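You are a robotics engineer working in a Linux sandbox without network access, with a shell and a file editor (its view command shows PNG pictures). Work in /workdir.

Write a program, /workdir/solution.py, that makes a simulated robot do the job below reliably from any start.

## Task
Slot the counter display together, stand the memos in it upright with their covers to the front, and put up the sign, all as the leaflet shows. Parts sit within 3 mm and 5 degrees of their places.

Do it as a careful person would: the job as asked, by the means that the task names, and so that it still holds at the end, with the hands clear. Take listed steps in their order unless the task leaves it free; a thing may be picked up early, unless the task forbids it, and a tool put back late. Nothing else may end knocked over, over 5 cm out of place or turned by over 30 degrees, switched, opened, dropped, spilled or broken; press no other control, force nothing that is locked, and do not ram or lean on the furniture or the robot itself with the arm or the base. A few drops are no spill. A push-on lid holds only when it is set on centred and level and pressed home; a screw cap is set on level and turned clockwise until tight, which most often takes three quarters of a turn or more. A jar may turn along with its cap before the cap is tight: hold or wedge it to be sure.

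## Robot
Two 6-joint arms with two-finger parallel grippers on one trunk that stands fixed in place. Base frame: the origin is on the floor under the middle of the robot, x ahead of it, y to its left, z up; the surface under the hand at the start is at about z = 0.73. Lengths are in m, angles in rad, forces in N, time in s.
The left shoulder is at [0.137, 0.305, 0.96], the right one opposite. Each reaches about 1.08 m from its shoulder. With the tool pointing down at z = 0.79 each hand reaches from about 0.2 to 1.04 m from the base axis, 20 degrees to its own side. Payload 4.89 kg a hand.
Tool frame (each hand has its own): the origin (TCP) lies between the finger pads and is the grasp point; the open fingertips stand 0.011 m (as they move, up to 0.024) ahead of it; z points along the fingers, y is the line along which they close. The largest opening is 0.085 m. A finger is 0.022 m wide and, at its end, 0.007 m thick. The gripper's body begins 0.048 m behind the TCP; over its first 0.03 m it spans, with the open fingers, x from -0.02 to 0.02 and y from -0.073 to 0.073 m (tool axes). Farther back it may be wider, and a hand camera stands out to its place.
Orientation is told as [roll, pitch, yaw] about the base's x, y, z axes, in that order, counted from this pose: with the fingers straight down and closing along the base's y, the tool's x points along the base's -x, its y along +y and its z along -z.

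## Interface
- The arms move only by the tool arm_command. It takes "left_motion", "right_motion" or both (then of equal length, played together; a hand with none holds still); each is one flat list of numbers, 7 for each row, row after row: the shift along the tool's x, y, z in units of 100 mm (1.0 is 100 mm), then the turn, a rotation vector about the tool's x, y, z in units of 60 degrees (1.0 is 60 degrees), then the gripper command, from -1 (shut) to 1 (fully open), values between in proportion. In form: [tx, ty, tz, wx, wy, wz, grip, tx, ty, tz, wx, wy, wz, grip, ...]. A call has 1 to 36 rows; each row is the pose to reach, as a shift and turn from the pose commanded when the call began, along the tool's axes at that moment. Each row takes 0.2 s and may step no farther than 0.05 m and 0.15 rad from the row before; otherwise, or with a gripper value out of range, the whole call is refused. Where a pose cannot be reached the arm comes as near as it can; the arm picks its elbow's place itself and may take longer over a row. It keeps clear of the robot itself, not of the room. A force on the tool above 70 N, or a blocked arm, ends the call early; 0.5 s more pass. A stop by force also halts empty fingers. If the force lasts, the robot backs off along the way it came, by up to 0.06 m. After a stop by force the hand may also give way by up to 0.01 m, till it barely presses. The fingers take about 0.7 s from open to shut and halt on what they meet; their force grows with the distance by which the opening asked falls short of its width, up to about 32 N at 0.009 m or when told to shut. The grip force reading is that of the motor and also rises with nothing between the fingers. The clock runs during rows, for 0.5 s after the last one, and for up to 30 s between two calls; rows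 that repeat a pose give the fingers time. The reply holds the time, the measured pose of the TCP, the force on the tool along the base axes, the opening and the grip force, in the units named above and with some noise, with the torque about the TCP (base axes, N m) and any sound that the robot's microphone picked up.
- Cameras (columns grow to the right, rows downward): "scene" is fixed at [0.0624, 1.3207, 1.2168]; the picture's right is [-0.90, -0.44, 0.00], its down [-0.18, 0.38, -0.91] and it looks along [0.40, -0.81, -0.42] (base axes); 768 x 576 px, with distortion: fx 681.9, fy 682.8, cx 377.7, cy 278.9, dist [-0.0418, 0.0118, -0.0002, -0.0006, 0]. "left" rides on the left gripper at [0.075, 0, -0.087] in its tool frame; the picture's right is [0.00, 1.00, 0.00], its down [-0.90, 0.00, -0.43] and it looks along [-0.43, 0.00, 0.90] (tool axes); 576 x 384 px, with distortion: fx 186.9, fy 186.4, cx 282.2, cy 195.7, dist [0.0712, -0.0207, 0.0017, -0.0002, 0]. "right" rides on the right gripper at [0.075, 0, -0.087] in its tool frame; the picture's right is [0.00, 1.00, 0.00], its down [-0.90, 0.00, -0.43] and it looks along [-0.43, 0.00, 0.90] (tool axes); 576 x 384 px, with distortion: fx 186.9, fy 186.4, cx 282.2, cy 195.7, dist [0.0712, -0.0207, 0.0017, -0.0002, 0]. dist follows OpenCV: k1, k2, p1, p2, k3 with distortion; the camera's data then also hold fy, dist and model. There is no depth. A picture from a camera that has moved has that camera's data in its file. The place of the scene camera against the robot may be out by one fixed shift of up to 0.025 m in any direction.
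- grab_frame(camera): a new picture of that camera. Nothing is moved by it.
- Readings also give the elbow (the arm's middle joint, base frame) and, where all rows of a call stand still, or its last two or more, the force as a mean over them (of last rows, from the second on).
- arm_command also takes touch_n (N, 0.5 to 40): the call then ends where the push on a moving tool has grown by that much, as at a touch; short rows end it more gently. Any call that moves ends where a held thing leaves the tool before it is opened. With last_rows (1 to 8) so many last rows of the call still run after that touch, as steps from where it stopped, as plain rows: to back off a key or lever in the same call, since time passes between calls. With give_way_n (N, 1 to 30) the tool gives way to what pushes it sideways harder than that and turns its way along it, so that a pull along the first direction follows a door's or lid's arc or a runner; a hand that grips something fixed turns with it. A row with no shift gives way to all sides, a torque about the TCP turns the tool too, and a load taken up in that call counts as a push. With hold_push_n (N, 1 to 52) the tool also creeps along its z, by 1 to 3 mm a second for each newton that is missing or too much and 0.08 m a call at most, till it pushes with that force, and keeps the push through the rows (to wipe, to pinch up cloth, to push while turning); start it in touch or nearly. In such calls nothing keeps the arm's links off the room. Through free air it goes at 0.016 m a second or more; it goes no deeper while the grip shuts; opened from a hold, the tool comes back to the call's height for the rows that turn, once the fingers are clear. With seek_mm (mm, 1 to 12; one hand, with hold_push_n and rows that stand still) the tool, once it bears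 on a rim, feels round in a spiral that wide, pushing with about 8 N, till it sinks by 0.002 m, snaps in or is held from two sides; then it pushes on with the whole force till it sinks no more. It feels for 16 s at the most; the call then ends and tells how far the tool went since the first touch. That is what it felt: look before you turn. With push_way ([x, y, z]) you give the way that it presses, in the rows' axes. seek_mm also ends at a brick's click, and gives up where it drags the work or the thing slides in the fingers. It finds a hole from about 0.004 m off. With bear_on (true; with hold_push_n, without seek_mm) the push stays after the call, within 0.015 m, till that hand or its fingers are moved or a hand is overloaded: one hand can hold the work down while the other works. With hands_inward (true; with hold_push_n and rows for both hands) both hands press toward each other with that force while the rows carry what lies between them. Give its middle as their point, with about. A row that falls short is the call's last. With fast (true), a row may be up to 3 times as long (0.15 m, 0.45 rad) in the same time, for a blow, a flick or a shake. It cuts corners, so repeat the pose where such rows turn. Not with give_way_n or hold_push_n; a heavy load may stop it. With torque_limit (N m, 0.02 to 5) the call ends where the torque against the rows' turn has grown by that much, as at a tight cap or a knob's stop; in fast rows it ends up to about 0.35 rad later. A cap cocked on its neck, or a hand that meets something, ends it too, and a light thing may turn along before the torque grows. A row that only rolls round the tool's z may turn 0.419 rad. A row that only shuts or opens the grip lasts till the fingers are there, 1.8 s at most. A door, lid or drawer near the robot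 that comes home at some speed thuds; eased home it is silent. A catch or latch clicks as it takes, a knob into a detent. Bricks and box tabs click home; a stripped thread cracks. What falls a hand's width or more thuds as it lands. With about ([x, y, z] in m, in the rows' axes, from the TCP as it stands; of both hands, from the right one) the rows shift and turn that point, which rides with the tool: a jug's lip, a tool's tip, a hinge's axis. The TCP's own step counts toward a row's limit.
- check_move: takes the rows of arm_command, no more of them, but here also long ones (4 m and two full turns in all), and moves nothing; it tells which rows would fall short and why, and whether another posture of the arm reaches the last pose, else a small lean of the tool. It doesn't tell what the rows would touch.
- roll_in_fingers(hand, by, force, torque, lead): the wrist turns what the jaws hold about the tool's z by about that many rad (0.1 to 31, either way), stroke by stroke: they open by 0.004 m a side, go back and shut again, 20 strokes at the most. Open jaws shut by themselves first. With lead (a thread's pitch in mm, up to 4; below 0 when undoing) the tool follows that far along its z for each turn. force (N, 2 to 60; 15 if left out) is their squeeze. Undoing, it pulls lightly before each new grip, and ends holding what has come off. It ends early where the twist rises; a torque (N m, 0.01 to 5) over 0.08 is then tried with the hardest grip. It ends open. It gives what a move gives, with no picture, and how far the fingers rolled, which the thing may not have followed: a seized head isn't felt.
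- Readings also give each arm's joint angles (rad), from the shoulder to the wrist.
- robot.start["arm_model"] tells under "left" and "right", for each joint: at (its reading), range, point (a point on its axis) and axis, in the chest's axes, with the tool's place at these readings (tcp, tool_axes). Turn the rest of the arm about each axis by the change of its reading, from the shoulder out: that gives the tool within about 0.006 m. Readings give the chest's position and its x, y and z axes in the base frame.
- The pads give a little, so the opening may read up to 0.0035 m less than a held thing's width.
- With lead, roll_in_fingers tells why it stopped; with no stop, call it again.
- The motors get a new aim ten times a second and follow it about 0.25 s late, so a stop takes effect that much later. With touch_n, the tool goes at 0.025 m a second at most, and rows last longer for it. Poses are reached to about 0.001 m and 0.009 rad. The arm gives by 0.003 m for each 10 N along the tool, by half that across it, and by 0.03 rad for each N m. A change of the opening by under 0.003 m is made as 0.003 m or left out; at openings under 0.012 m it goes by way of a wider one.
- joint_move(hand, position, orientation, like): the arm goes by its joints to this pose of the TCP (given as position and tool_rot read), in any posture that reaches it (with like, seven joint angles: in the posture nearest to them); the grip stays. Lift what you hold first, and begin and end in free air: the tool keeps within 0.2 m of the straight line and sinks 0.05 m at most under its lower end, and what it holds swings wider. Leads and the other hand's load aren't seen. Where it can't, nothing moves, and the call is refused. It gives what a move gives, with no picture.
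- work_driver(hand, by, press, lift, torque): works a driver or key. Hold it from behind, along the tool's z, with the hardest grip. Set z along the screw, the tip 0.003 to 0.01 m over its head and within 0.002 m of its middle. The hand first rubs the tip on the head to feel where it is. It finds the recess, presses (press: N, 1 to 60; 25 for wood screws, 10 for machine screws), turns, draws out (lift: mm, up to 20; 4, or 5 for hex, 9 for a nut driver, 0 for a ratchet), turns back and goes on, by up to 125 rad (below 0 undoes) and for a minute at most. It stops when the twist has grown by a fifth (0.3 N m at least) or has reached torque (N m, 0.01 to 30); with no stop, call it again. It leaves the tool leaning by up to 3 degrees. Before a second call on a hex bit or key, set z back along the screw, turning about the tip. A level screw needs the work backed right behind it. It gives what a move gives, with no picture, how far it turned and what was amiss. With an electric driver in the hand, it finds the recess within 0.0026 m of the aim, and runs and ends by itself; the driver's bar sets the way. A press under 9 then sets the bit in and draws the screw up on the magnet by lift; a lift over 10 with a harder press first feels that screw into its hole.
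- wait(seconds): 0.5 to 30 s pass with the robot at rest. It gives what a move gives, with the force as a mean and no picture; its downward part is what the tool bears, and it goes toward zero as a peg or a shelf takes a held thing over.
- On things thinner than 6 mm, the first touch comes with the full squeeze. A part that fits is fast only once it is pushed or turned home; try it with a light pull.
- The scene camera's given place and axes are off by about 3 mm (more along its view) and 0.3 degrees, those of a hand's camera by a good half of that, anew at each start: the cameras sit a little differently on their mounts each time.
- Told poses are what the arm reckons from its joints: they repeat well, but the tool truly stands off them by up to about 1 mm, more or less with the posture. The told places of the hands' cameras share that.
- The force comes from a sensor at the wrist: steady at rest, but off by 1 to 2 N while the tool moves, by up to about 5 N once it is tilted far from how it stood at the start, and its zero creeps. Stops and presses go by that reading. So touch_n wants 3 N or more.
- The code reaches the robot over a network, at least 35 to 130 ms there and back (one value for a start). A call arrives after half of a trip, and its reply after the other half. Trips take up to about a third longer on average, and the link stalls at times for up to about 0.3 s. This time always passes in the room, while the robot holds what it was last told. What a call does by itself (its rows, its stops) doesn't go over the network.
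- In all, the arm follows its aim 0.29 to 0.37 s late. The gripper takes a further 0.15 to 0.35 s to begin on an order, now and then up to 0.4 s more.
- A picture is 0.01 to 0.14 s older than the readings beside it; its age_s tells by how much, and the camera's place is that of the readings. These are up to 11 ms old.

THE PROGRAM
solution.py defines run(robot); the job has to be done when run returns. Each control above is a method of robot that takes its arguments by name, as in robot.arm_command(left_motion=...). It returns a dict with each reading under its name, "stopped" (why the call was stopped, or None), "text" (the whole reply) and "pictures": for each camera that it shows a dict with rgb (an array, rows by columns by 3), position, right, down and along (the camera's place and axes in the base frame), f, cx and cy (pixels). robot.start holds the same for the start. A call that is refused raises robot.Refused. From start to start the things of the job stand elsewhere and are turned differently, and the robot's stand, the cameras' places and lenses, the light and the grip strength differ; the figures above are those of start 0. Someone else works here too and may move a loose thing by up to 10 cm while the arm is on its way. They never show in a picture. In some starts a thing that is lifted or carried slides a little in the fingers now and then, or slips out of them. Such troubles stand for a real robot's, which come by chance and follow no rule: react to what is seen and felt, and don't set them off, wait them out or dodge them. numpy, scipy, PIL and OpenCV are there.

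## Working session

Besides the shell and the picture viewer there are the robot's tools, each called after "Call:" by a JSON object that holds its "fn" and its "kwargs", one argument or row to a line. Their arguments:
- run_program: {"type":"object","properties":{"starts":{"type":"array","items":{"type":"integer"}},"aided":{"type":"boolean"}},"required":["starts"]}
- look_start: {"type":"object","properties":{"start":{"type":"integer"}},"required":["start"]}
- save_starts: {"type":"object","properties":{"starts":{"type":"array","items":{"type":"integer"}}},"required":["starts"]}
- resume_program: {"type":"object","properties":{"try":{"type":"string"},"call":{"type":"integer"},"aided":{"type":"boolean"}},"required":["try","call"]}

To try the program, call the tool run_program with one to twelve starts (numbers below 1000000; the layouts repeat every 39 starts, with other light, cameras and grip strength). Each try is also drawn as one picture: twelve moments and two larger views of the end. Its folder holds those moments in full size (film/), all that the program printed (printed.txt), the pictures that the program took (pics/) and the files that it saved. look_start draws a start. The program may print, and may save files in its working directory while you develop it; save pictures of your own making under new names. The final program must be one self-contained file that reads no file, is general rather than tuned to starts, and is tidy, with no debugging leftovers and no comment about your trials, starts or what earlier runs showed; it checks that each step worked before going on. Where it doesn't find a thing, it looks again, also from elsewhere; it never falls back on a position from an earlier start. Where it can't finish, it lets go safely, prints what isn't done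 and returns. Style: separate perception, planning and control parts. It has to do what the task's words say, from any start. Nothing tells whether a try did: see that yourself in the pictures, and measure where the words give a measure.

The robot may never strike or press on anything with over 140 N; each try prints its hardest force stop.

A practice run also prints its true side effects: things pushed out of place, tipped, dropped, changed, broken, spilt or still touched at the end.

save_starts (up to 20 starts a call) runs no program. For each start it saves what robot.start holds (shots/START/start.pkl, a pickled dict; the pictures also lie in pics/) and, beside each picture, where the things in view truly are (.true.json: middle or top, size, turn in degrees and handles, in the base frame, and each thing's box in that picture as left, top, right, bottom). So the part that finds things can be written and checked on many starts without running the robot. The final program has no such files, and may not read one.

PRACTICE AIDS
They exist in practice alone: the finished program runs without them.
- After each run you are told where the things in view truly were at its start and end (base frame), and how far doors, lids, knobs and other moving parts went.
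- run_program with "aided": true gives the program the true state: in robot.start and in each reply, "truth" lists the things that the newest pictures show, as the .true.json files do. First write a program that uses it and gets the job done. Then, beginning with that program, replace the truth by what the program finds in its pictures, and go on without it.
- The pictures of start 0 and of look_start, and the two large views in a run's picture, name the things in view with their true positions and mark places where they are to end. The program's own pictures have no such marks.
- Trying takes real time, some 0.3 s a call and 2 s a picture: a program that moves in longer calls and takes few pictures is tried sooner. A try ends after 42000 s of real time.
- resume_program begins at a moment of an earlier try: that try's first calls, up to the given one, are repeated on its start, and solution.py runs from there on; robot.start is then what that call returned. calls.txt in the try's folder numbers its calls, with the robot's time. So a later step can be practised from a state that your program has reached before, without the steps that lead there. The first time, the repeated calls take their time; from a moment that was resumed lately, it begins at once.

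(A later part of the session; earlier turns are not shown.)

```bash
cd /workdir && cat src/h_job.py | sed -n 1,345p
```

```text
class Lookout:
    """Moves the arms about the room, and keeps the scene up to date with their cameras."""

    # Two rounds of looks from high over the table, each look as (hand, x, y, yaw, tilt).
    SCANS = ((("right", 0.42, -0.28, 0, 5), ("right", 0.62, -0.14, 0, 15), ("right", 0.42, 0.06, 0, 5),
              ("left", 0.36, 0.58, 0, 5), ("left", 0.54, 0.60, 0, 0), ("left", 0.64, 0.20, 0, 20),
              ("left", 0.45, 0.28, 0, 0)),
             (("left", 0.56, 0.42, 0, 10), ("left", 0.42, 0.72, 0, 0), ("left", 0.70, 0.26, 0, 10),
              ("left", 0.32, 0.40, 0, 15), ("right", 0.56, 0.04, 0, 10), ("right", 0.70, 0.0, -45, 15),
              ("right", 0.62, -0.32, 0, 0)))
    HIGH = 1.16

    def __init__(self, robot):
        self.rig, self.scene = Rig(robot), Scene()
        self.planner = Planner(self.scene, self.rig.hands)

    def take_route(self, hand, route, duty):
        if route is None:
            raise Trouble("there is no free way for the arm")
        hand.duty = WORKING
        if self.rig.swing(hand, route):
            raise Trouble("the arm was stopped on its way")
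        hand.duty = duty

    def move(self, hand, goal):
        """Take a hand to a pose. The other one stays where it is, unless it is empty and bars the way."""
        route, other = self.planner.route(hand, goal), self.rig.other(hand)
        if route is None and not other.load:
            self.park(other)
            route = self.planner.route(hand, goal)
        self.take_route(hand, route, WORKING)

    def send_to_rest(self, hand):
        """Take a hand to its rest if the way is free. Returns whether it is there."""
        route = hand.duty is not RESTING and self.planner.route(hand, self.planner.rest(hand))
        if route:
            self.take_route(hand, route, RESTING)
        return hand.duty is RESTING

    def park(self, hand):
        """Take a hand to its rest. Where the arms bar each other's way, the other one goes first, or they rise."""
        for rising in (None, *sorted(self.rig.hands, key=lambda each: -each.pose[2, 3])):
            if rising:
                self.take_route(rising, self.planner.climb(rising), WORKING)
            if self.send_to_rest(hand) or (self.send_to_rest(self.rig.other(hand)) and self.send_to_rest(hand)):
                return
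        raise Trouble("there is no free way for the arm")

    def travel(self, hand, goal):
        """Take a hand to a pose, with the other one out of the way unless it holds something."""
        if not self.rig.other(hand).load:
            self.park(self.rig.other(hand))
        self.move(hand, goal)

    def post_watcher(self, worker, part, poses, tools):
        """Have the other hand's camera watch a part from the side, if it can."""
        helper = self.rig.other(worker)
        if helper.duty is not WATCHING:
            helper.asked = WIDEST
            route = self.planner.watch_route(worker, part, poses, tools)
            note('watcher', route and mm(inv(poses[-1]) @ helper.arm.tool(route[-1]) @ pose(CAMERA_PLACE))[:3])
            if route:
                self.take_route(helper, route, WATCHING)

    def pictures(self, worker):
        """Views of the work from the hand that does it, from the one that watches and from the scene camera."""
        watchers = [hand for hand in self.rig.hands if hand.duty is WATCHING]
        return [self.rig.look(worker, firm=True)] + [self.rig.look(camera) for camera in watchers + [None]]

    def look_from(self, points, toward, distance=0.3):
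        found = self.planner.overview(points, toward, distance)
        if found is None:
            return []
        self.travel(*found)
        return [self.rig.look(found[0])]

    def look_round(self, root):
        """Close views of a stand from its front and from its back."""
        points = Boxes.join(b.boxes for b in self.scene.group(root)).corners()
        return [view for toward in ((0.15, -0.6, 1), (-0.15, 0.6, 1))
                for view in self.look_from(points, root.pose[:3, :3] @ toward)]

    def look_about(self, spot, turn=0.0):
        """Views of the table round a spot, from above and from four sides."""
        points = Boxes.drawn((-130, 130, -130, 130, 0, 60)).at(standing(*spot[:2], TABLE_Z)).corners()
        sides = [(0.6 * np.cos(angle), 0.6 * np.sin(angle), 1) for angle in turn + np.arange(4) * np.pi / 2]
        return [view for toward in [UP] + sides for view in self.look_from(points, toward, 0.32)]

    def get_up(self):
        """Calibrate the hands' cameras, and raise the arms from where they start."""
        rig = self.rig
        for hand in rig.hands:
            align_hand_camera(View(rig.robot.start["pictures"][hand.side], hand.mount, Boxes()), hand.pose)
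            rig.go(hand, shifted(hand.aim, (self.HIGH - hand.aim[2, 3]) * UP))
        for hand in rig.hands[::-1]:
            rig.swing(hand, [hand.arm.joints(self.planner.rest(hand))])

    def scan(self, attempt):
        """Find the stands from high above, from other spots at each attempt. Returns the views."""
        hands, views = {hand.side: hand for hand in self.rig.hands}, []
        aside = 0.03 * min(attempt, 1) * np.array([np.cos(2.4 * attempt), np.sin(2.4 * attempt), 0])
        self.scene.forget()
        for scan in self.SCANS:
            for side, x, y, yaw, tilt in scan:
                self.travel(hands[side], pointing(aside + (x, y, self.HIGH), yaw * DEG, tilt * DEG))
                views.append(self.rig.look(hands[side]))
            if self.scene.discover(views, max(0.52, 0.6 - 0.03 * attempt)):
                return views
        raise Trouble("not found: " + ", ".join(s.name for s in Scene.STANDS if s not in self.scene.stands))

    def survey(self, attempt):
        """Find everything, take a close look at the parts, and calibrate the scene camera."""
        scene, far, close, fixed = self.scene, self.scan(attempt), [], []
        scene.fit_all(far)
        for shape in (SHORT_RACK, LONG_RACK, UPRIGHT_RACK, BASE, RAIL_RACK):
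            root = scene.stands[shape]
            views = self.look_round(root)
            if not scene.track(views, root, spread(15, 6, 0, 0, 0, 2)):
                self.relocate(root)
                far, views = [], self.look_round(root)
            close += views
            fixed.append(self.rig.look())
        scene.read_memos(close)
        scene.read_name_rail(close)
        scene.fit_all(far + close)
        note('mounts', *[mm(h.mount.local) for h in self.rig.hands], *scene.fitter.match(close, scene.bodies))
        note('found', *[x for b in scene.stands.values() for x in (b.shape.name[:2], mm(b.local)[[0, 1, 5]].round(), scene.fitter.match(close, [b]).share)])
        for hand in self.rig.hands:
            self.park(hand)
        scene.align_camera(fixed + [self.rig.look()])
        self.rig.calibrated = True

    def relocate(self, root):
        """Find a stand that may have been moved, looking from one place after another. Returns whether it has."""
        before = root.boxes.corners()
        views = [self.rig.look()] if self.rig.calibrated else []
        for k, toward in enumerate(((-0.3, 0.4, 1), (-0.3, -0.4, 1), (0.1, 0, 1), (-0.8, 0, 1))):
            views += self.look_from(root.boxes.corners(), toward, 0.42)
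            if k and self.scene.find_again(views, root):
                self.scene.track(views, root)
                self.scene.vacated.append(before)
                return norm(root.boxes.corners() - before, axis=1).max() > 0.006
        raise Trouble(f"the {root.shape.name} is not to be found")

    def confirm(self, views, root):
        """Bring a stand up to date. If the views do not show it, find it and have the step planned anew."""
        if not self.scene.track(views, root):
            if self.relocate(root):
                raise Trouble(f"the {root.shape.name} has been moved")
            self.scene.good_share[root.shape] *= 0.8
            raise Trouble(f"the {root.shape.name} was hard to see")

    def watch(self, views):
        """If the views do not show all stands where they were, find them and have the step planned anew."""
        for root, share in self.scene.out_of_place(views):
            least, self.scene.least_share[root.shape] = self.scene.least_share[root.shape], 0.8 * share
            if self.relocate(root):
                self.scene.least_share[root.shape] = least
                raise Trouble(f"the {root.shape.name} has been moved")
            raise Trouble(f"the {root.shape.name} was hard to see")


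class Job(Lookout):
    """Works through the leaflet's steps: look, plan, move, check."""

    TRIES, TRIES_PER_HOLD = 12, 3
    PULL = 7
    PRESSES = (14, 14, 18, 22, 26, 30, 34, 34)
    HELD_PLAY = spread(1, 0.15, 1, 0.2, 0.7, 0.2)
    LOOSE_PLAY = spread(1.5, 1.5, 1.5, 1.5, 1.5, 1.5)
    RACK_SLACK = (0.7, 0.35)

    def __init__(self, robot):
        super().__init__(robot)
        self.steps = leaflet_steps()
        self.lost = {}
        self.site = None

    def holder(self):
        return next((hand for hand in self.rig.hands if hand.load), None)

    def close_on(self, pick, goal):
        """Bring the open fingers from near by over a part, and shut them on it."""
        rig, hand, part = self.rig, pick.hand, pick.part
        if rig.go(hand, goal, 0.01, touch_n=5):
            raise Trouble("the fingers met something")
        rig.settle(hand, goal, lambda tool: norm(twist(inv(goal) @ tool) / spread(3, 0.6, 3, 0.6, 1, 0.6)))
        rig.grip(hand, 0)
        note('gripped', hand.opening * 1000, _force(hand), mm(inv(goal) @ hand.pose))
        if hand.opening < THINNEST:
            raise Trouble("the fingers shut on nothing")
        if hand.opening > pick.width + 0.003:
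            raise Trouble("the fingers shut on more than the part")
        held = untwist(twist(inv(hand.pose) @ part.pose @ pick.grasp) * IN_PLANE) @ inv(pick.grasp)
        part.put(hand.frame, held, self.LOOSE_PLAY if pick.by_edges else self.HELD_PLAY)
        hand.load = part

    def approach(self, pick):
        """Bring a hand over the part that it is to take, and look. Returns the last view."""
        hand, part = pick.hand, pick.part
        root = part.lineage()[-1]
        hand.asked = pick.opening
        self.travel(hand, self.planner.highest(hand, squared(part) @ pick.grasp, 0.09, Planner.LIFT))
        views = self.pictures(hand)
        self.confirm(views[:1], root)
        self.watch(views)
        if self.rig.go(hand, shifted(squared(part) @ pick.grasp, Planner.LIFT * UP), 0.02, touch_n=5):
            raise Trouble("the hand met something")
        view = self.rig.look(hand, firm=True)
        self.confirm([view], root)
        return view

    def take(self, pick, step, attempt):
        """Take a part out of its rack, or out of the display where it sits badly."""
        rig, scene, hand, part = self.rig, self.scene, pick.hand, pick.part
        before = self.approach(pick)
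        stand, seat, play = part.parent, part.seat, part.play
        part.origin = part.origin or (stand, seat, play)
        others = [b for b in scene.group(stand) if b is not part]
        shown = scene.fitter.match([before], others)
        goal, lean = squared(part) @ pick.grasp, twist(inv(seat) @ part.local)[4]
        note('lean', mm(inv(seat) @ part.local))
        self.close_on(pick, goal)
        if part.shape is SIGN:
            # Leaning outward, the post wedges in its hole and lifts the light rack.
            rig.go(hand, part.pose @ pose((0, 0, 0.01), (0, (-1.5 - attempt % 2) * DEG - lean, 0))
                   @ pose((0, 0, -0.01)) @ inv(part.local))
        lifted = shifted(hand.aim, (step.entry + 0.006 if stand.shape is BASE else Planner.LIFT) * UP)
        held_back = rig.go(hand, lifted, 0.008, touch_n=self.PULL)
        after = rig.look(hand, firm=True)
        scene.track([after], stand, spread(4, 4, 0, 0, 0, 1.5))
        still = scene.fitter.match([after], others)
        note('lifted', _force(hand), *shown, *still)
        if held_back or still.share < 0.4 * shown.share:
            rig.go(hand, goal, 0.005, touch_n=self.PULL + 3)
            self.let_go(hand, stand, seat, play)
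            raise Trouble(f"the part holds fast in the {stand.shape.name}")

    def pick_up(self, pick):
        """Take up a part that lies or leans loose."""
        rig, hand, part = self.rig, pick.hand, pick.part
        planned, hand.asked = part.pose @ pick.grasp, pick.opening
        self.travel(hand, backed(planned, 0.05)[0])
        views = self.pictures(hand)
        self.watch(views)
        share = self.scene.locate(views, part, spread(4, 0, 4, 0, 3, 0), pose(part.shape.middle))
        goal = part.pose @ pick.grasp
        note('loose', share, mm(inv(planned) @ goal))
        if share < 0.36 or norm((goal - planned)[:3, 3]) > 0.005:
            self.lose(part)
            raise Trouble("the part does not lie where it was seen")
        goal[2, 3] = planned[2, 3]
        rig.go(hand, backed(goal, 0.03)[0])
        self.close_on(pick, goal)
        if rig.go(hand, shifted(hand.aim, Planner.LIFT * UP), 0.008, touch_n=self.PULL):
            raise Trouble("the part is caught")

    def drag(self, part):
        """Draw a part that lies hemmed in to where the fingers can get round it, if there is such a place."""
        rig, found = self.rig, self.planner.dragging(part)
        if found:
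            hand, tool, shift = found
            note('drag', hand.side, mm(tool), shift * 1000)
            hand.asked = 0
            self.travel(hand, shifted(tool, Planner.LIFT * UP))
            rig.go(hand, shifted(tool, 0.008 * UP))
            rig.lower(hand, 0.02, 4)
            rig.go(hand, shifted(hand.aim, shift), 0.004, hold_push_n=5)
            hand.aim, part.local = hand.pose, shifted(part.local, shift)
            self.lose(part)
            rig.go(hand, shifted(hand.aim, Planner.LIFT * UP), 0.012)

    def lay_down(self, hand):
        """Leave the held part on a bare spot of the table."""
        pick, spot = hand.pick(), self.planner.bare_spot(hand)
        if spot is None:
            raise Trouble("there is no room to lay the part down")
        self.travel(hand, spot)
        self.rig.lower(hand, 0.016, 4)
        self.lose(pick.part)
        self.rig.grip(hand, pick.opening)
        self.rig.go(hand, backed(hand.aim, 0.04)[0], 0.012)

    def put_back(self, hand):
        """Return the held part to its rack, or to the table if it cannot go there as it is held."""
        pick, part, (stand, seat, play) = hand.pick(), hand.load, hand.load.origin
        way = raised(stand.pose @ seat @ pick.grasp, 0, Planner.LIFT / 2)
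        if not pick.from_top or self.planner.strain(hand, way) == np.inf:
            return self.lay_down(hand)
        mouth = stand.shape.boxes.corners()[:, 2].max() - seat[2, 3] + 0.004
        self.bring(hand, stand, seat, mouth)
        self.hover(hand, stand.pose @ seat @ pose((mouth + 0.006) * UP))
        for nudge in NUDGES:
            self.sight(hand, stand, clear=True)
            self.aim(hand, stand.pose @ seat @ pose(mouth * UP), self.RACK_SLACK, nudge)
            self.rig.lower(hand, mouth, 4)
            self.sight(hand, stand, clear=False)
            if (inv(stand.pose @ seat) @ part.pose)[2, 3] < mouth / 2:
                return self.let_go(hand, stand, seat, play)
            self.withdraw(hand)
        raise Trouble("the part does not go back into its rack")

    def let_go(self, hand, stand, seat, play):
        """Leave the held part in a seat of a stand, and draw the hand up."""
        part, hand.load = hand.load, None
        part.put(stand, seat, play)
        self.rig.grip(hand, HANDLING[part.shape].release * MM)
        self.rig.go(hand, self.planner.highest(hand, hand.aim, 0.04), 0.012)

    def find_load(self, views, hand):
        """Find how the part now sits in the fingers. Returns how far it has slid or turned there."""
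        part, span = hand.load, spread(10, 0, 14, 0, 8, 0)
        before, pivot = part.boxes.corners(), inv(part.local) if hand.pick().by_edges else pose(inv(part.local)[:3, 3])
        if self.scene.locate(views, part, span, pivot) < 0.58:
            slips = [pivot @ pose(turn=turn * DEG * Y) @ inv(pivot) @ pose(-drop * MM * Z)
                     for turn in (-40, -24, -10, 0, 10, 24, 40) for drop in (0, 16)]
            self.scene.locate(views, part, span, pivot, part.local @ slips)
        part.seat = part.local
        return norm(part.boxes.corners() - before, axis=1).max()

    def hand_over(self, giver, step):
        """Pass the part to the other hand, if that can then bring it to its seat. Returns whether it did."""
        meeting = self.planner.meeting(giver.pick(), step, step.relay or not giver.pick().from_top)
        if meeting is None:
            return False
        rig, (held_out, pick), part, released = self.rig, meeting, giver.load, giver.pick().opening
        note('handover', mm(held_out), mm(pick.grasp))
        self.travel(giver, held_out)
        pick.hand.asked = pick.opening
        self.travel(pick.hand, backed(part.pose @ pick.grasp, 0.05)[0])
        part.play = np.maximum(part.play, spread(1, 1, 1, 0.3, 0.7, 0.3))
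        self.find_load(self.pictures(pick.hand), giver)
        rig.go(pick.hand, backed(part.pose @ pick.grasp, 0.035)[0])
        self.close_on(pick, part.pose @ pick.grasp)
        giver.load = None
        rig.grip(giver, released)
        rig.go(giver, backed(giver.aim, 0.05)[0], 0.015)
        return True

    def sight(self, hand, stand, clear):
        """Measure the held part against a stand. Returns how far it has moved in the fingers.

        Only while it is clear of everything is a stand searched for that is not where it was.
        """
        views = self.pictures(hand)
```

```bash
cd /workdir && cat src/h_job.py | sed -n 346,700p
```

```text
        if clear:
            self.confirm(views, stand)
            self.watch(views)
        else:
            self.scene.track(views, stand)
        moved = self.find_load(views, hand)
        self.scene.fit(views, self.scene.group(stand) + [hand.load])
        note('held', moved * 1000, mm(inv(hand.load.seat) @ hand.load.local))
        return moved

    def setting(self, hand, step, *seats):
        setting = self.planner.setting(hand.pick(), step, seats=seats)
        if setting is None:
            raise Trouble("the part cannot be brought to its seat as it is held")
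        return setting

    def bring(self, hand, stand, seat, entry):
        """Bring the held part over a seat of a stand, and look at it there with the other hand watching."""
        part, seat = hand.load, stand.pose @ seat
        top = max(b.boxes.corners()[:, 2].max() for b in self.scene.group(stand))
        self.travel(hand, self.planner.highest(hand, seat @ inv(part.local), top + 0.025 - seat[2, 3], entry + 0.008))
        poses = np.array([part.pose, *raised(seat, entry, 0)])
        self.post_watcher(hand, part, poses, poses @ inv(part.local))
        self.sight(hand, stand, clear=True)

    def hover(self, hand, over):
        """Bring the held part from high up to a pose just over a seat."""
        if self.rig.go(hand, over @ inv(hand.load.local), 0.01, touch_n=4):
            raise Trouble("the part met something over its seat")

    def height(self, step):
        """How high the step's part stands over its seat."""
        return (inv(self.scene.stands[BASE].pose @ step.home) @ step.part.pose)[2, 3]

    def aim(self, hand, aimed, slack, nudge):
        """Set the held part, within a slack in millimetres, at a pose over a slot or a nudge beside it."""
        part, slack = hand.load, np.array(slack) * MM
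        points, aimed = part.shape.boxes.corners() * (1, 0, 0.5), aimed @ pose((*(1.5 * slack * nudge), 0))
        self.rig.settle(hand, aimed @ inv(part.local),
                        lambda tool: (abs(carry(inv(aimed) @ tool @ part.local, points) - points)[:, :2] / slack).max())
        note('aimed', nudge, mm(inv(aimed) @ part.pose))

    def slide(self, hand, step, goal):
        """Move the held part along its way in to a height, and look. Returns whether it went as it should."""
        fit, start, base = FITS[step.shape], self.height(step), self.scene.stands[BASE]
        seat = base.pose @ step.home
        planned = seat @ step.way_in(start)
        error = twist(inv(planned) @ hand.load.pose) * fit.steer * (start < step.entry)
        way = np.linspace(start, goal, int(abs(start - goal) / 0.0015) + 2)[1:]
        shares = ramp(abs(way - start), 0, min(0.004, abs(goal - start)))
        self.rig.follow(hand, [seat @ step.way_in(h) @ untwist(-share * error) @ inv(planned) @ hand.aim
                               for h, share in zip(way, shares)], touch_n=fit.push if goal < start else self.PULL)
        moved = self.sight(hand, base, clear=False)
        note('slid', goal * 1000, mm(inv(base.pose @ step.home) @ hand.load.pose), _force(hand), moved * 1000)
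        return moved < 0.003 and self.height(step) < start - 0.0015

    def insert(self, hand, step, early):
        """Lower the part into its seat from halt to halt. Returns whether it got far enough to be let go."""
        fit = FITS[step.shape]
        goals = [halt * MM for halt in fit.halts if halt * MM > early + 0.004] + [early or -0.004]

        def descend():
            for goal in goals:
                while self.height(step) > max(goal + 0.003, 0.0012):
                    if not self.slide(hand, step, goal):
                        return

        descend()
        for _ in range(fit.lifts):
            if fit.engaged * MM < self.height(step) < step.entry - 0.01:
                self.slide(hand, step, self.height(step) + 0.014)
                descend()
        return self.height(step) < fit.engaged * MM

    def withdraw(self, hand):
        """Lift a hand straight up until it is clear of everything. A part that holds fast is left behind."""
        start, heights = hand.aim, np.arange(0, 0.13, 0.004)
        gaps = hand.tool().gaps_at(raised(start, *heights), self.scene.obstacles([hand.load]), 0.01)
        clear = self.planner.highest(hand, start, heights[gaps < 0.003].max(initial=0) + 0.008)
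        if self.rig.go(hand, clear, 0.005, touch_n=self.PULL) and hand.load:
            self.rig.go(hand, start, 0.003, touch_n=self.PULL + 3)
            self.lose(hand.load)
            raise Trouble("the part holds fast")

    def misfit(self, step):
        """How far each corner of the step's part is from its place, in the seat's axes."""
        corners = step.shape.boxes.corners()
        return carry(inv(step.home) @ step.part.local, corners) - corners

    def press(self, step, force, avoid):
        """Push the part down with the shut fingertips: a rail at its higher end, or across from a spot to avoid.

        Returns the hand that did it, the spot along the part, and how high the part was felt to stand there.
        """
        part, rig = step.part, self.rig
        slope = (inv(step.home) @ part.local)[2, 0]
        end = np.clip(slope / 0.012, -1, 1) if avoid is None else -np.copysign(1, avoid)
        x = {UPRIGHT: 0.019, RAIL: 0.1 * end, NAME_RAIL: 0.1 * end}.get(part.shape, 0)
        depth = np.clip(self.height(step) + slope * x, 0, 0.014)
        found = self.planner.pressing(part, x, depth)
        if found is None:
            raise Trouble("there is no room to press the part home")
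        hand, tool = found
        hand.asked = 0
        (self.move if hand.duty is WORKING else self.travel)(hand, shifted(tool, 0.02 * UP))
        rig.settle(hand, shifted(tool, 0.008 * UP), lambda now: norm((now - tool)[:2, 3]) / 0.001)
        rig.lower(hand, 0.01 + depth + force * 0.0003, force)
        spot = (inv(part.pose) @ tool)[0, 3]
        level = tool[2, 3] - self.height(step) - slope * spot
        felt = hand.pose[2, 3] - level
        if part.shape in RAILS and felt > 0.006:
            # The rail may rest on a tooth beside its notch.
            note('rub', felt * 1000)
            across = np.copysign(1, -self.misfit(step)[:, 1].mean()) * (part.parent.pose @ step.home)[:3, 1]
            felt = rig.rub(hand, across, force) - level
        note('pressed', hand.side, force, 'at', spot * 1000, 'felt', felt * 1000, _force(hand))
        part.local = part.seat = shifted(step.home, max(felt, 0) * UP)
        rig.go(hand, self.planner.highest(hand, tool, 0.02), 0.015)
        return hand, spot, felt

    @staticmethod
    def least_share(part):
        """The share of its edges by which a part counts as seen. A memo's edges line up with its neighbours'."""
        return 0.5 if part.shape is MEMO else 0.36

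    def inspect(self, views, step):
        """Find the step's part in the display, in or over its seat. Returns the share of its edges borne out."""
        part, span = step.part, FITS[step.shape].search
        share = self.scene.locate(views, part, span, pose(part.shape.boxes.corners().mean(0)),
                                  raised(step.home, 0, span[2]), step.home[2, 3])
        part.seat = part.local
        note('sits', part.shape.name, share, self.misfit(step).mean(0) * 1000, self.misfit(step)[:, 2].max() * 1000, mm(inv(step.home) @ part.local)[3:])
        return share

    def sits_well(self, step, height):
        """Whether the part is in its place, and less than a height over it. A snug slot holds it square."""
        error = untwist(twist(inv(step.home) @ step.part.local) * (IN_PLANE if FITS[step.shape].snug else 1))
        middle = step.shape.boxes.corners()[:, 2].max() / 2 * UP
        return (self.misfit(step)[:, 2].max() < height and norm((carry(error, middle) - middle)[:2]) < 0.003
                and norm(twist(error)[3:]) < 4 * DEG)

    def set_in(self, hand, step):
        """Put the held part in its seat."""
        base, fit = self.scene.stands[BASE], FITS[step.shape]
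        step.home = self.setting(hand, step).seat
        self.bring(hand, base, step.home, step.entry)
        self.hover(hand, base.pose @ self.setting(hand, step, step.home).seat @ step.way_in(step.entry + 0.006))
        for _ in range(3):
            self.sight(hand, base, clear=True)
            early = self.setting(hand, step, step.home).early
            self.aim(hand, base.pose @ step.home @ step.way_in(step.entry + 0.004), fit.slack, next(step.nudges))
            if self.insert(hand, step, early):
                self.let_go(hand, base, inv(base.pose) @ step.part.pose, fit.play)
                return
            self.withdraw(hand)
        raise Trouble("the part does not go in")

    def finish(self, hand, step):
        """Look at the part in the display, and press it down for as long as it stands too high.

        The more presses in a row have felt it to be down, the higher it may look in the pictures.
        """
        part, fit, down = step.part, FITS[step.shape], []
        for force in (*self.PRESSES, None):
            self.post_watcher(hand, part, part.pose[None], hand.pose[None])
            views = self.pictures(hand)
            self.scene.track(views, part.parent)
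            if self.inspect(views, step) < self.least_share(part):
                self.lose(part)
                raise Trouble("the part is not to be seen in its place")
            allowed = (0.0009 if fit.snug else 0.002, 0.002, 0.0035, np.inf)[min(len(down), 3)]
            if self.sits_well(step, allowed if force else max(allowed, 0.003)):
                part.local, part.seat = step.home if fit.snug else part.local, step.home
                return
            if not force or self.height(step) > (fit.engaged + 1) * MM:
                break
            hand, spot, felt = self.press(step, force, down[-1] if down else None)
            down = down + [spot] if abs(felt) < 0.002 else []
        step.stuck = not any(later.done for later in self.steps[self.steps.index(step):])
        raise Trouble("the part does not sit in its place")

    def shift_base(self):
        """Slide the base a little where that brings its seats within easy reach.

        Its site counts as settled unless the move has left a seat out of reach.
        """
        base, rig, steps = self.scene.stands[BASE], self.rig, [step for step in self.steps if not step.done]
        self.site, move = base.pose, self.planner.base_move(steps)
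        if move is None:
            return
        (pick, goal), hand = move, move[0].hand
        note('shift', hand.side, mm(pick.grasp), mm(inv(base.pose) @ goal))
        self.approach(pick)
        self.close_on(pick, base.pose @ pick.grasp)
        try:
            rig.go(hand, shifted(hand.aim, 0.005 * UP))
            rig.go(hand, shifted(goal @ inv(base.local), 0.005 * UP), 0.008)
            rig.go(hand, goal @ inv(base.local), 0.002)
        finally:
            self.let_go(hand, None, standing(*base.pose[:2, 3], TABLE_Z, heading(base.pose)), None)
        self.confirm(self.pictures(hand), base)
        if self.planner.effort(steps, base.pose[None])[0] < Planner.HOPELESS:
            self.site = base.pose

    def lose(self, part):
        """Take note that a part has to be looked for."""
        note('DROP', part.shape.name, mm(part.pose))
        self.lost[part] = part.pose
        self.scene.bodies.remove(part)
        for hand in self.rig.hands:
            hand.load = None if hand.load is part else hand.load

    def find_lost(self, step, attempt):
        """Find the step's part where it has dropped to: in its rack, in the display, or loose beside them."""
        scene, part, base = self.scene, step.part, self.scene.stands[BASE]
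        dropped, places = self.lost[part], [part.origin, (base, step.home, FITS[step.shape].play)]
        for stand, seat, play in sorted(places, key=lambda at: norm((at[0].pose @ at[1] - dropped)[:2, 3])):
            views = self.look_round(stand) + [self.rig.look()]
            self.confirm(views, stand)
            views += self.look_about(self.lost[part][:3, 3], attempt)
            floors = 0, stand.shape.boxes.corners()[:8, 2].max()
            loose, lying = scene.find_fallen(views, part, self.lost[part], floors), part.local
            part.put(stand, seat, play)
            seated = (self.inspect(views, step) if stand is base else
                      scene.locate(views, part, spread(10, 0, 14, 0, 8, 0), floor=seat[2, 3]))
            note('lost part', loose, seated, mm(lying))
            if loose > max(0.5, seated + 0.12):
                part.put(None, lying, self.LOOSE_PLAY)
                step.part = None
            elif seated < (self.least_share(part) if stand is base else 0.36):
                continue
            scene.bodies.append(part)
            del self.lost[part]
            return
        raise Trouble("the part is not to be found")

    def fetch(self, step, attempt):
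        """Take a part for the step."""
        kind = step.shape, step.colour
        parts = [step.part] if step.part else [b for b in self.scene.unused() if (b.shape, b.colour) == kind]
        pick, step.stuck = self.planner.fetch(step, parts), False
        step.relay = pick is None or is_loose(pick.part)
        pick = pick or self.planner.fetch(step, parts, tight=True)
        if pick is None:
            step.part = next(filter(is_loose, parts), step.part)
            if step.part and is_loose(step.part):
                self.drag(step.part)
            raise Trouble("no hand can bring the part to its seat")
        note('==', step.name, pick.hand.side, mm(pick.grasp))
        step.part, step.taken = pick.part, attempt
        step.picks.append(pick)
        if is_loose(pick.part):
            self.pick_up(pick)
        else:
            self.take(pick, step, attempt)

    def carry_out(self, step, attempt):
        """Go on with a step from wherever it stands."""
        if step.part in self.lost:
            self.find_lost(step, attempt)
        if self.holder() and attempt >= step.taken + self.TRIES_PER_HOLD:
            step.taken = attempt
            self.put_back(self.holder())
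        base = self.scene.stands[BASE]
        placed = step.part and step.part.parent is base and not step.stuck
        if self.holder() is None and not placed:
            if norm(base.pose - self.site) > 0.025:
                self.shift_base()
            self.fetch(step, attempt)
        handovers = itertools.count()
        while self.holder() and self.planner.setting(self.holder().pick(), step) is None:
            if next(handovers) > 2 or not self.hand_over(self.holder(), step):
                self.put_back(self.holder())
                raise Trouble("the part has to be taken anew")
        hand = self.holder() or next((hand for hand in self.rig.hands if hand.duty is WORKING), self.rig.hands[0])
        if hand.load:
            self.set_in(hand, step)
        self.finish(hand, step)
        step.done = True

    def recover(self):
        """Take note of a part that has slipped out, and get the hands free of whatever they have run into."""
        for hand in self.rig.hands:
            if hand.load and hand.opening < THINNEST:
                self.lose(hand.load)
        for hand in self.rig.hands:
            if hand.duty is WORKING:
                if not hand.load and not hand.asked:
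                    self.rig.grip(hand, min(hand.opening + 0.014, WIDEST))
                self.withdraw(hand)

    def insist(self, name, action):
        """Try something until it works. Returns whether it did."""
        for attempt in range(self.TRIES):
            try:
                note('STATE', _keep(self))
                if attempt:
                    self.recover()
                action(attempt)
                return True
            except (Trouble, ValueError) as trouble:
                print(f"{name}: {trouble}")
                note('TROUBLE', name, trouble)
        return False

    def assemble(self):
        """Work through the steps that are still open, in their order. Returns whether all were done."""
        return all(step.done or self.insist(step.name, lambda attempt: self.carry_out(step, attempt))
                   for step in self.steps)

    def review(self):
        """Look the display over, and open the steps again whose parts are no longer to be seen in it."""
        base = self.scene.stands[BASE]
        views = self.look_round(base) + [self.rig.look()]
        self.confirm(views, base)
        for step in self.steps:
            share, count = self.scene.fitter.match(views, [step.part])
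            note('review', step.name, share, count)
            step.done = count < 30 or share > 0.85 * self.least_share(step.part)

    def clear_away(self, attempt):
        """Put back, or else lay down, what is still in a hand, and take both hands to their rests."""
        if self.holder():
            (self.put_back if attempt < 4 else self.lay_down)(self.holder())
        for hand in self.rig.hands:
            self.park(hand)

    def do(self):
        """The whole job. Prints what is left undone."""
        self.get_up()
        if self.insist("survey", self.survey):
            self.insist("base", lambda attempt: self.shift_base())
            if self.assemble() and self.insist("last look", lambda attempt: self.review()):
                self.assemble()
        self.insist("clearing away", self.clear_away)
        left = [step.name for step in self.steps if not step.done]
        print("Not done: " + ", ".join(left) if left else "The display is complete.")


def run(robot):
    Job(robot).do()
```

```bash
cd /workdir && cat src/c_vision.py; cat t92.py; cat dv.py
```

```text
# ======================================================================================
# Perception
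# ======================================================================================

class Mount:
    """The correction to a camera's told pose (local), which lies within its play round a first guess (seat).

    A firm one belongs to the hand that does the work: things are measured against it.
    """

    def __init__(self, play, seat=np.eye(4), firm=False):
        self.local = self.seat = seat
        self.play, self.firm = play, firm


class View:
    """One picture with its camera, and the robot's own parts as they stood when it was taken."""

    def __init__(self, picture, mount, robot_boxes):
        axes = np.array([picture["right"], picture["down"], picture["along"]], float).T
        self.told = pose(picture["position"], Rotation.from_matrix(axes).as_matrix())
        self.focal = np.array([picture["f"], picture.get("fy", picture["f"])], float)
        self.centre = np.array([picture["cx"], picture["cy"]]) - 0.5
        self.dist = np.array(picture.get("dist", np.zeros(5)), float)
        self.mount, self.robot_boxes = mount, robot_boxes
        self.rgb = np.asarray(picture["rgb"], np.uint8)
        self.size = np.array(self.rgb.shape[1::-1])
        self.corner = 1.05 * norm(self.size / 2 / self.focal)
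        mix = np.array([[0.3, 0.5, 0.2], [1.0, -1.0, 0.0], [0.4, 0.4, -0.8]], np.float32)
        self.tones = cv2.transform(np.log(self.rgb.astype(np.float32) + 25), mix)
        self.tones[..., 1:] = cv2.GaussianBlur(self.tones[..., 1:], (0, 0), 0.6)

    @property
    def pose(self):
        return self.told @ self.mount.local

    @cached_property
    def hues(self):
        """Lightness, red over green and yellow over blue, as logarithms, with the bright parts as white."""
        logs = np.log(self.rgb.astype(np.float32) + 8)
        light = logs.mean(2)
        white = (light >= np.percentile(light, 60)) & (self.rgb.max(2) < 250)
        cast = np.median((logs - light[..., None])[white], 0) if white.any() else 0
        mix = np.array([[1 / 3, 1 / 3, 1 / 3], [1, -1, 0], [0.5, 0.5, -1]], np.float32)
        return cv2.transform(logs - np.float32(cast + np.percentile(light, 85)), mix)

    def project(self, points):
        """The pixels of points; far outside the picture for those that are out of view."""
        T = self.pose
        q = (points - T[:3, 3]) @ T[:3, :3]
        depth = np.maximum(q[..., 2], 1e-4)
        x, y = q[..., 0] / depth, q[..., 1] / depth
        r = x * x + y * y
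        k1, k2, p1, p2, k3 = self.dist
        scale = 1 + r * (k1 + r * (k2 + r * k3))
        bent = np.stack([x * scale + 2 * p1 * x * y + p2 * (r + 2 * x * x),
                         y * scale + p1 * (r + 2 * y * y) + 2 * p2 * x * y], -1)
        return np.where(r[..., None] < self.corner ** 2, bent * self.focal + self.centre, -1000.0)

    def inside(self, pixels, margin=3):
        return ((pixels > margin) & (pixels < self.size - 1 - margin)).all(-1)

    def sees(self, points, boxes):
        """Which points are in the picture and hidden neither by the boxes nor by the robot."""
        seen = self.inside(self.project(points))
        for hiding in (self.robot_boxes, boxes):
            seen[seen] = ~hiding.hide(self.pose[:3, 3], points[seen])
        return seen

    @staticmethod
    def sample(image, pixels):
        grid = pixels.astype(np.float32).reshape(len(pixels), -1, 2)
        values = cv2.remap(image, grid[..., 0], grid[..., 1], cv2.INTER_LINEAR, borderMode=cv2.BORDER_REPLICATE)
        return values.reshape(pixels.shape[:-1] + image.shape[2:])


class Trace:
    """The edge samples of one body that one view can see, and what the picture shows across them."""

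    STEP = 0.5
    FAINT = 0.05

    def __init__(self, view, body, hiding):
        self.view, self.body = view, body
        T = body.pose
        edges = body.shape.edges
        points = carry(T, edges[:, 0])
        sight = unit(view.pose[:3, 3] - points)
        turned = edges[:, 1:] @ T[:3, :3].T
        facing = (turned[:, 1:] * sight[:, None]).sum(-1).max(1) > 0.03
        facing &= abs((turned[:, 0] * sight).sum(-1)) < 0.99
        facing[facing] = view.sees(points[facing] + 0.001 * sight[facing], hiding)
        self.edges = edges[facing]

    def look(self, reach):
        """Project the samples, and measure the contrast along each one's normal, so many pixels far."""
        view, T = self.view, self.body.pose
        self.points = carry(T, self.edges[:, 0])
        self.pixels = view.project(self.points)
        slopes = (view.project(self.points[:, None] + 1e-4 * np.eye(3)) - self.pixels[:, None]) / 1e-4
        along = unit(np.einsum("ni,nij->nj", self.edges[:, 1] @ T[:3, :3].T, slopes))
        self.normal = along[:, ::-1] * (1, -1)
        self.gain = np.einsum("nij,nj->ni", slopes, self.normal)
        offsets = np.arange(-reach - 1.5, reach + 1.6, self.STEP)
        across = self.pixels[:, None] + offsets[:, None] * self.normal[:, None]
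        tones = sum(view.sample(view.tones, across + side * along[:, None]) for side in (-0.8, 0, 0.8)) / 3
        tones = tones[:, 2:] + 2 * tones[:, 1:-1] + tones[:, :-2]
        self.contrast = norm(tones[:, 2:] - tones[:, :-2], axis=-1) / 4
        self.offsets = offsets[2:-2]

    def peaks(self):
        """For each sample and each offset, where exactly the contrast peaks and how clearly."""
        c = self.contrast
        top = (c[:, 1:-1] >= c[:, :-2]) & (c[:, 1:-1] > c[:, 2:])
        bend = np.maximum(2 * c[:, 1:-1] - c[:, :-2] - c[:, 2:], 1e-9)
        at = self.offsets[1:-1] + self.STEP * np.clip((c[:, 2:] - c[:, :-2]) / (2 * bend), -0.5, 0.5)
        strength = c[:, 1:-1] ** 2 / (c[:, 1:-1] ** 2 + self.FAINT ** 2)
        return at, strength * top

    def nearest(self, width):
        """For each sample the offset of the likeliest edge in the picture, and the trust in it."""
        at, strength = self.peaks()
        trust = strength * np.exp(-0.5 * (at / width) ** 2)
        pick = np.arange(len(at)), trust.argmax(1)
        return at[pick], trust[pick]

    def rewards(self, width):
        """For each sample and each offset, how near a clear edge it lies."""
        strength = self.peaks()[1].astype(np.float32)
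        table = strength.copy()
        for k in range(1, min(int(2.5 * width / self.STEP) + 1, strength.shape[1])):
            fade = np.float32(np.exp(-0.5 * (k * self.STEP / width) ** 2))
            table[:, k:] = np.maximum(table[:, k:], fade * strength[:, :-k])
            table[:, :-k] = np.maximum(table[:, :-k], fade * strength[:, k:])
        return table

    def leverage(self, frame):
        """Pixels along each normal for a shift along, and a turn about, the axes of a frame."""
        R = frame[:3, :3]
        return np.c_[self.gain @ R, np.cross(self.points - frame[:3, 3], self.gain) @ R]

    def swell(self):
        """Pixels along each normal by which a part may look thicker than it is. The fit allows for that."""
        return 0.3 * MM * (self.gain @ self.body.pose[:3, 1]) * np.sign(self.edges[:, 0, 1])


Match = namedtuple("Match", "share count")


class Fitter:
    """Moves bodies, and corrects cameras, until the bodies' edges lie on those in the pictures."""

    def __init__(self, bodies):
        self.bodies = bodies

    def traces(self, views, bodies):
        shown = list(dict.fromkeys(list(self.bodies) + list(bodies)))
        boxes = {b: b.boxes for b in shown}
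        traces = []
        for body in bodies:
            hiding = Boxes.join(boxes[b].grown(-0.0004 if b is body else 0.0002) for b in shown)
            traces += [Trace(view, body, hiding) for view in views]
        return [t for t in traces if len(t.edges)]

    def match(self, views, bodies):
        """The share of the bodies' visible edges that the pictures bear out, and their number."""
        trust = [np.zeros(0)]
        for trace in self.traces(views, bodies):
            trace.look(2)
            trust.append(trace.nearest(0.8)[1])
        trust = np.concatenate(trust)
        return Match(trust.sum() / max(len(trust), 1), len(trust))

    def search(self, views, bodies, mover, span, pivot=np.eye(4), tries=6000):
        """Shift and turn the mover, within the span, to where the bodies' edges fit best."""
        traces = self.traces(views, bodies)
        if not traces:
            return
        free = np.nonzero(span)[0]
        levers = []
        for trace in traces:
            trace.look(1)
            frame = trace.view.pose if isinstance(mover, Mount) else mover.pose @ pivot
            levers.append(trace.leverage(frame)[:, free] * span[free] * (-1 if isinstance(mover, Mount) else 1))
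        lever = np.concatenate(levers)
        pixels = np.maximum(np.percentile(abs(lever), 85, axis=0), 0.3)
        step = max(0.7, (np.prod(2 * pixels + 1) / tries) ** (1 / len(free)))
        reach = int(min(60, np.percentile(abs(lever).sum(1), 95) + 3))
        tables = []
        for trace in traces:
            trace.look(reach)
            tables.append(trace.rewards(0.75 * step))
        table = np.concatenate(tables)
        table = np.pad(table - table.mean(1, keepdims=True), ((0, 0), (1, 1)))
        grid = np.array(list(itertools.product(*(np.linspace(-1, 1, 2 * int(np.ceil(p / step)) + 1) for p in pixels))))
        rows = np.arange(0, len(table), max(1, len(table) // 1200))
        index = (grid @ lever[rows].T / Trace.STEP + table.shape[1] / 2).astype(np.int32)
        score = table[rows, np.clip(index, 0, table.shape[1] - 1)].sum(1)
        move = np.zeros(6)
        move[free] = grid[np.argmax(score * (1 - 0.03 * (grid ** 2).sum(1)))] * span[free]
        mover.local = mover.local @ pivot @ untwist(move) @ inv(pivot)
        if step > 1.0:
            finer = np.zeros(6)
            finer[free] = span[free] * np.minimum(1, 1.6 * step / pixels)
            self.search(views, bodies, mover, finer, pivot, tries)

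    def refine(self, views, bodies, movers, homes=None, widths=(1.5, 1.0, 0.7, 0.7)):
        """Least squares over the movers (bodies or mounts), each with a spread.

        The spread counts from a mover's entry in homes, or else from where it is now.
        """
        homes = {m: (homes or {}).get(m, m.local) for m in movers}
        slots = {m: slice(6 * k, 6 * k + 6) for k, m in enumerate(movers)}
        prior = np.diag(1 / (np.concatenate(list(movers.values())) ** 2 + 1e-14))
        traces = self.traces(views, bodies)
        for width in widths:
            normal = prior.copy()
            pull = -prior @ np.concatenate([twist(inv(homes[m]) @ m.local) for m in movers])
            for trace in traces:
                trace.look(3)
                offset, trust = trace.nearest(width)
                lever = np.zeros((len(offset), len(pull)))
                for mover in trace.body.lineage():
                    if mover in slots:
                        lever[:, slots[mover]] = trace.leverage(mover.pose)
                if trace.view.mount in slots:
                    lever[:, slots[trace.view.mount]] = -trace.leverage(trace.view.pose)
                weight, swell = trust / 0.6 ** 2, trace.swell()
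                weighted = lever.T * weight
                weighted -= np.outer(weighted @ swell, weight * swell) / (weight @ swell ** 2 + 1)
                normal += weighted @ lever
                pull += weighted @ offset
            step = np.linalg.solve(normal, pull)
            for mover in movers:
                mover.local = mover.local @ untwist(step[slots[mover]])


from dv import *
import dv,sys,re,copy,time
dv.note=lambda *a: None
def cross(shape):
    s=copy.copy(shape); s.edges=shape.edges[abs(shape.edges[:,1,0])<0.5]; return s
D=np.arange(-45,45.1,1.0); res=[]
for f in sys.argv[2:]:
    f=f.split('/')[-1]; st=sorted(pickle.load(open(f'runs/{f}/states.pkl','rb'))); name=side=None; helds=[]; cases=[]
    for l in open(f'runs/{f}/notes.txt'):
        m=re.match(r'\[(\d+)\] (\S+) (.*)',l)
        if not m: continue
        k=int(m[1])
        if m[2]=='==': name,side=re.match(r'(.*) (left|right)',m[3]).groups(); helds=[]
        if m[2]=='held': helds.append(k)
        if m[2]=='aimed' and 'rail' in name and len(helds)>1: cases.append((name,helds[-2],helds[-1])); helds=[]
    for name,k0,k1 in cases:
        if st[-1]<=k1: continue
        job=restored(f,next(k for k in st if k>k1)); S=job.scene; base=S.stands[BASE]; rp=job.rig.robot; step=next(s for s in job.steps if s.name==name); part=step.part
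        if part not in S.bodies: continue
        local=None
        for k in (k1,k0):
            ks=[j for j in range(k-2,k+1) if rp.log[j][0]=='grab_frame']; V=[view_at(job,j,j==ks[0]) for j in ks]
            hand=next(h for h in job.rig.hands if h.side==rp.log[ks[0]][1]['camera'])
            if local is None: local=inv(hand.pose)@base.pose@step.home@pose((step.entry+.006)*UP)
            part.put(hand.frame,local,Job.HELD_PLAY); S.track(V,base)
            S.fitter.refine(V,[part],{part:part.play}); S.fitter.refine(V,[part],{part:part.play}); local=L=part.local; full=S.fitter.match(V,[part]).share
            shape=part.shape; part.shape=cross(shape); t=time.time(); M=[]
            for d in D: part.local=L@pose(d*MM*X); M.append(S.fitter.match(V,[part]))
            part.shape,part.local=shape,L; M=np.array(M); res.append((f,name,k,M,full))
            s=M[:,0]; j=s.argmax(); far=abs(D-D[j])>3
            print(f[4:],name,k,len(V),'full %.2f'%full,'best %+.0f %.2f/%d'%(D[j],s[j],M[j,1]),'at0 %.2f'%s[45],'rival %+.0f %.2f'%(D[far][s[far].argmax()],s[far].max()),'median %.2f'%np.median(s),'%.1fs'%(time.time()-t),flush=True)
pickle.dump(res,open(sys.argv[1],'wb'))
"""offline helpers"""
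import glob,json,os,pickle,sys
import numpy as np,cv2
for f in sorted(glob.glob('/workdir/src/[a-z]_*.py')): exec(compile(open(f).read(),f,'exec'))
np.set_printoptions(precision=2,suppress=True,linewidth=170)
CAM_NOM=pose([0.075,0,-0.087],np.array([[0,1,0],[-0.9026,0,-0.4304],[-0.4304,0,0.9026]]).T)
def loadpic(f):
    f=f.replace('.png',''); d=json.load(open(f+'.json')); d['rgb']=cv2.imread(f+'.png')[...,::-1].copy(); return d
def mkview(f,mount,opening=0.085):
    v=View(loadpic(f),mount,Boxes())
    if 'scene' not in f: v.robot_boxes=gripper_boxes(opening,False).at(v.told@inv(CAM_NOM)).grown(0.001)
    return v
def draw(view,fitter,bodies,scale=3,crop=True,gain=1.0,pad=15):
    im=cv2.resize(np.clip(view.rgb[...,::-1]*float(gain),0,255).astype(np.uint8),None,fx=scale,fy=scale,interpolation=cv2.INTER_CUBIC); px=[]
    for t in fitter.traces([view],bodies):
        t.look(2); o,w=t.nearest(0.8); px.append(t.pixels)
        for p,ww in zip(t.pixels,w):
            q=(p+0.5)*scale-0.5
            cv2.circle(im,(int(q[0]*16),int(q[1]*16)),14,(0,255,0) if ww>0.4 else (255,0,255),-1,cv2.LINE_AA,4)
    if crop and px:
        px=np.concatenate(px); a=np.maximum(px.min(0)-pad,0).astype(int)*scale; b=(px.max(0)+pad).astype(int)*scale
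        im=im[int(a[1]):int(b[1]),int(a[0]):int(b[0])]
    return im
def tile(ims,out,W=1800):
    rows=[];cur=[];w=0
    for im in ims:
        if w+im.shape[1]>W and cur: rows.append(cur);cur=[];w=0
        cur.append(im[:,:W]);w+=im.shape[1]
    rows.append(cur); R=[]
    for r in rows:
        h=max(i.shape[0] for i in r); x=np.hstack([cv2.copyMakeBorder(i,0,h-i.shape[0],0,0,0) for i in r]); R.append(cv2.copyMakeBorder(x,0,0,0,W-x.shape[1],0))
    cv2.imwrite(out,np.vstack(R),[1,90])
def mm(T): t=twist(T); return np.r_[t[:3]*1000,t[3:]/DEG]
def filled(rack):
    L=[]
    for sh,T in RACK_SEATS[rack.shape]:
        b=Body(sh,T,rack); b.seat=T; L.append(b)
    return L

class Replay:
    """a robot that plays back a logged try"""
    class Refused(Exception): pass
    def __init__(s,folder):
        s.folder=folder; s.log=pickle.load(open(folder+'/log.pkl','rb')); s.k=0
        s.files=[f for f in sorted(glob.glob(folder+'/pics/*.png'),key=lambda f:int(f.split('/')[-1].split('_')[0])) if '/000_' not in f]; s.index={}
        n=0
        for k,(name,kw,r) in enumerate(s.log):
            if name=='grab_frame': s.index[k]=s.files[n] if n<len(s.files) else None; n+=1
        s.start=s.fill(0)
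    def fill(s,k):
        r=dict(s.log[k][2])
        if r.get('pictures'): r['pictures']={c:{**p,'rgb':cv2.imread(s.index[k] if k else f'{s.folder}/pics/000_{c}.png')[...,::-1].copy()} for c,p in r['pictures'].items()}
        return r
    def __getattr__(s,name):
        def call(**kw):
            s.k+=1
            if s.k>=len(s.log): raise EOFError
            assert s.log[s.k][0]==name,(s.k,name,s.log[s.k][0])
            return s.fill(s.k)
        return call

def logged_views(folder,first=0,last=10**9):
    """all views of a logged try: list of (call, camera, View), and the rig"""
    rp=Replay(folder); rig=Rig(rp); out=[]; H={h.side:h for h in rig.hands}
    for k,(name,kw,r) in enumerate(rp.log):
        if k>last: break
        if 'left_position' in r:
            for h in rig.hands: h.read(r)
        if r.get('pictures') and k>=first:
            for c,p in rp.fill(k)['pictures'].items(): out.append((k,c,rig.view(H.get(c),p)))
    return out,rig
def onplane(v,px,z):
    K=np.array([[v.focal[0],0,v.centre[0]],[0,v.focal[1],v.centre[1]],[0,0,1]])
    d=v.pose[:3,:3]@np.r_[cv2.undistortPoints(np.array([[px]],float),K,v.dist)[0,0],1]; return v.pose[:3,3]+d*(z-v.pose[2,3])/d[2]
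def truth_world(i):
    """approximate poses (x,y,yaw) of base and racks from the truth of shots/i (short rack: 3 of its memos only)"""
    from tr import things
    T=things(i%39); W={}
    def of(n): return [t for t in T if t['name']==n]
    def st(c,yaw): return standing(c[0],c[1],.73,yaw*DEG)
    b=of('display base')[0]; W[BASE]=st(b['centre'],b['yaw'])
    u=of('slotted upright'); W[UPRIGHT_RACK]=st(np.mean([t['centre'] for t in u],0),u[0]['yaw']+90)
    n=of('name rail')[0]; W[RAIL_RACK]=st(np.mean([t['centre'] for t in [n]+of('slotted rail')],0),n['yaw'])
    m=of('pocket memo'); g=[[m[0]]]
    for it in range(3):
        for t in m:
            for o in g[0]:
                d=carry(inv(st(o['centre'],o['yaw'])),t['centre'])
                if t not in g[0] and abs(d[0])<.004 and abs(o['yaw']-t['yaw'])<2: g[0].append(t)
    g.append([t for t in m if t not in g[0]]); g.sort(key=len)
    for sh,L in zip((SHORT_RACK,LONG_RACK),g):
        F=st(L[0]['centre'],L[0]['yaw']); y=carry(inv(F),[t['centre'] for t in L])[:,1]
        W[sh]=F@pose((0,(y.min()+y.max())/2 if sh is LONG_RACK else y.min()+.063,0))
    return W

def note(*a): print(*a)

def restored(folder,call):
    """a Job in the state that a logged try had at a call (no robot behind it)"""
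    exec(open('/workdir/state.py').read(),globals()); rp=Replay('runs/'+folder); job=Job(rp); rp.k=call
    st=pickle.load(open('runs/'+folder+'/states.pkl','rb'))
    if call not in st: sys.exit(str(sorted(st)))
    r=next(rp.log[k][2] for k in range(call,-1,-1) if 'left_position' in rp.log[k][2])
    for h in job.rig.hands: h.read(r)
    _restore(job,st[call]); return job

def view_at(job,k,firm=True,old=False):
    rig=job.rig; rp=rig.robot
    r=next(rp.log[j][2] for j in range(k,-1,-1) if 'left_position' in rp.log[j][2])
    for h in rig.hands: h.read(r)
    (c,p),=rp.fill(k)['pictures'].items()
    if old: p['cx']+=.5; p['cy']+=.5
    return rig.view({h.side:h for h in rig.hands}.get(c),p,firm and c!='scene')
```

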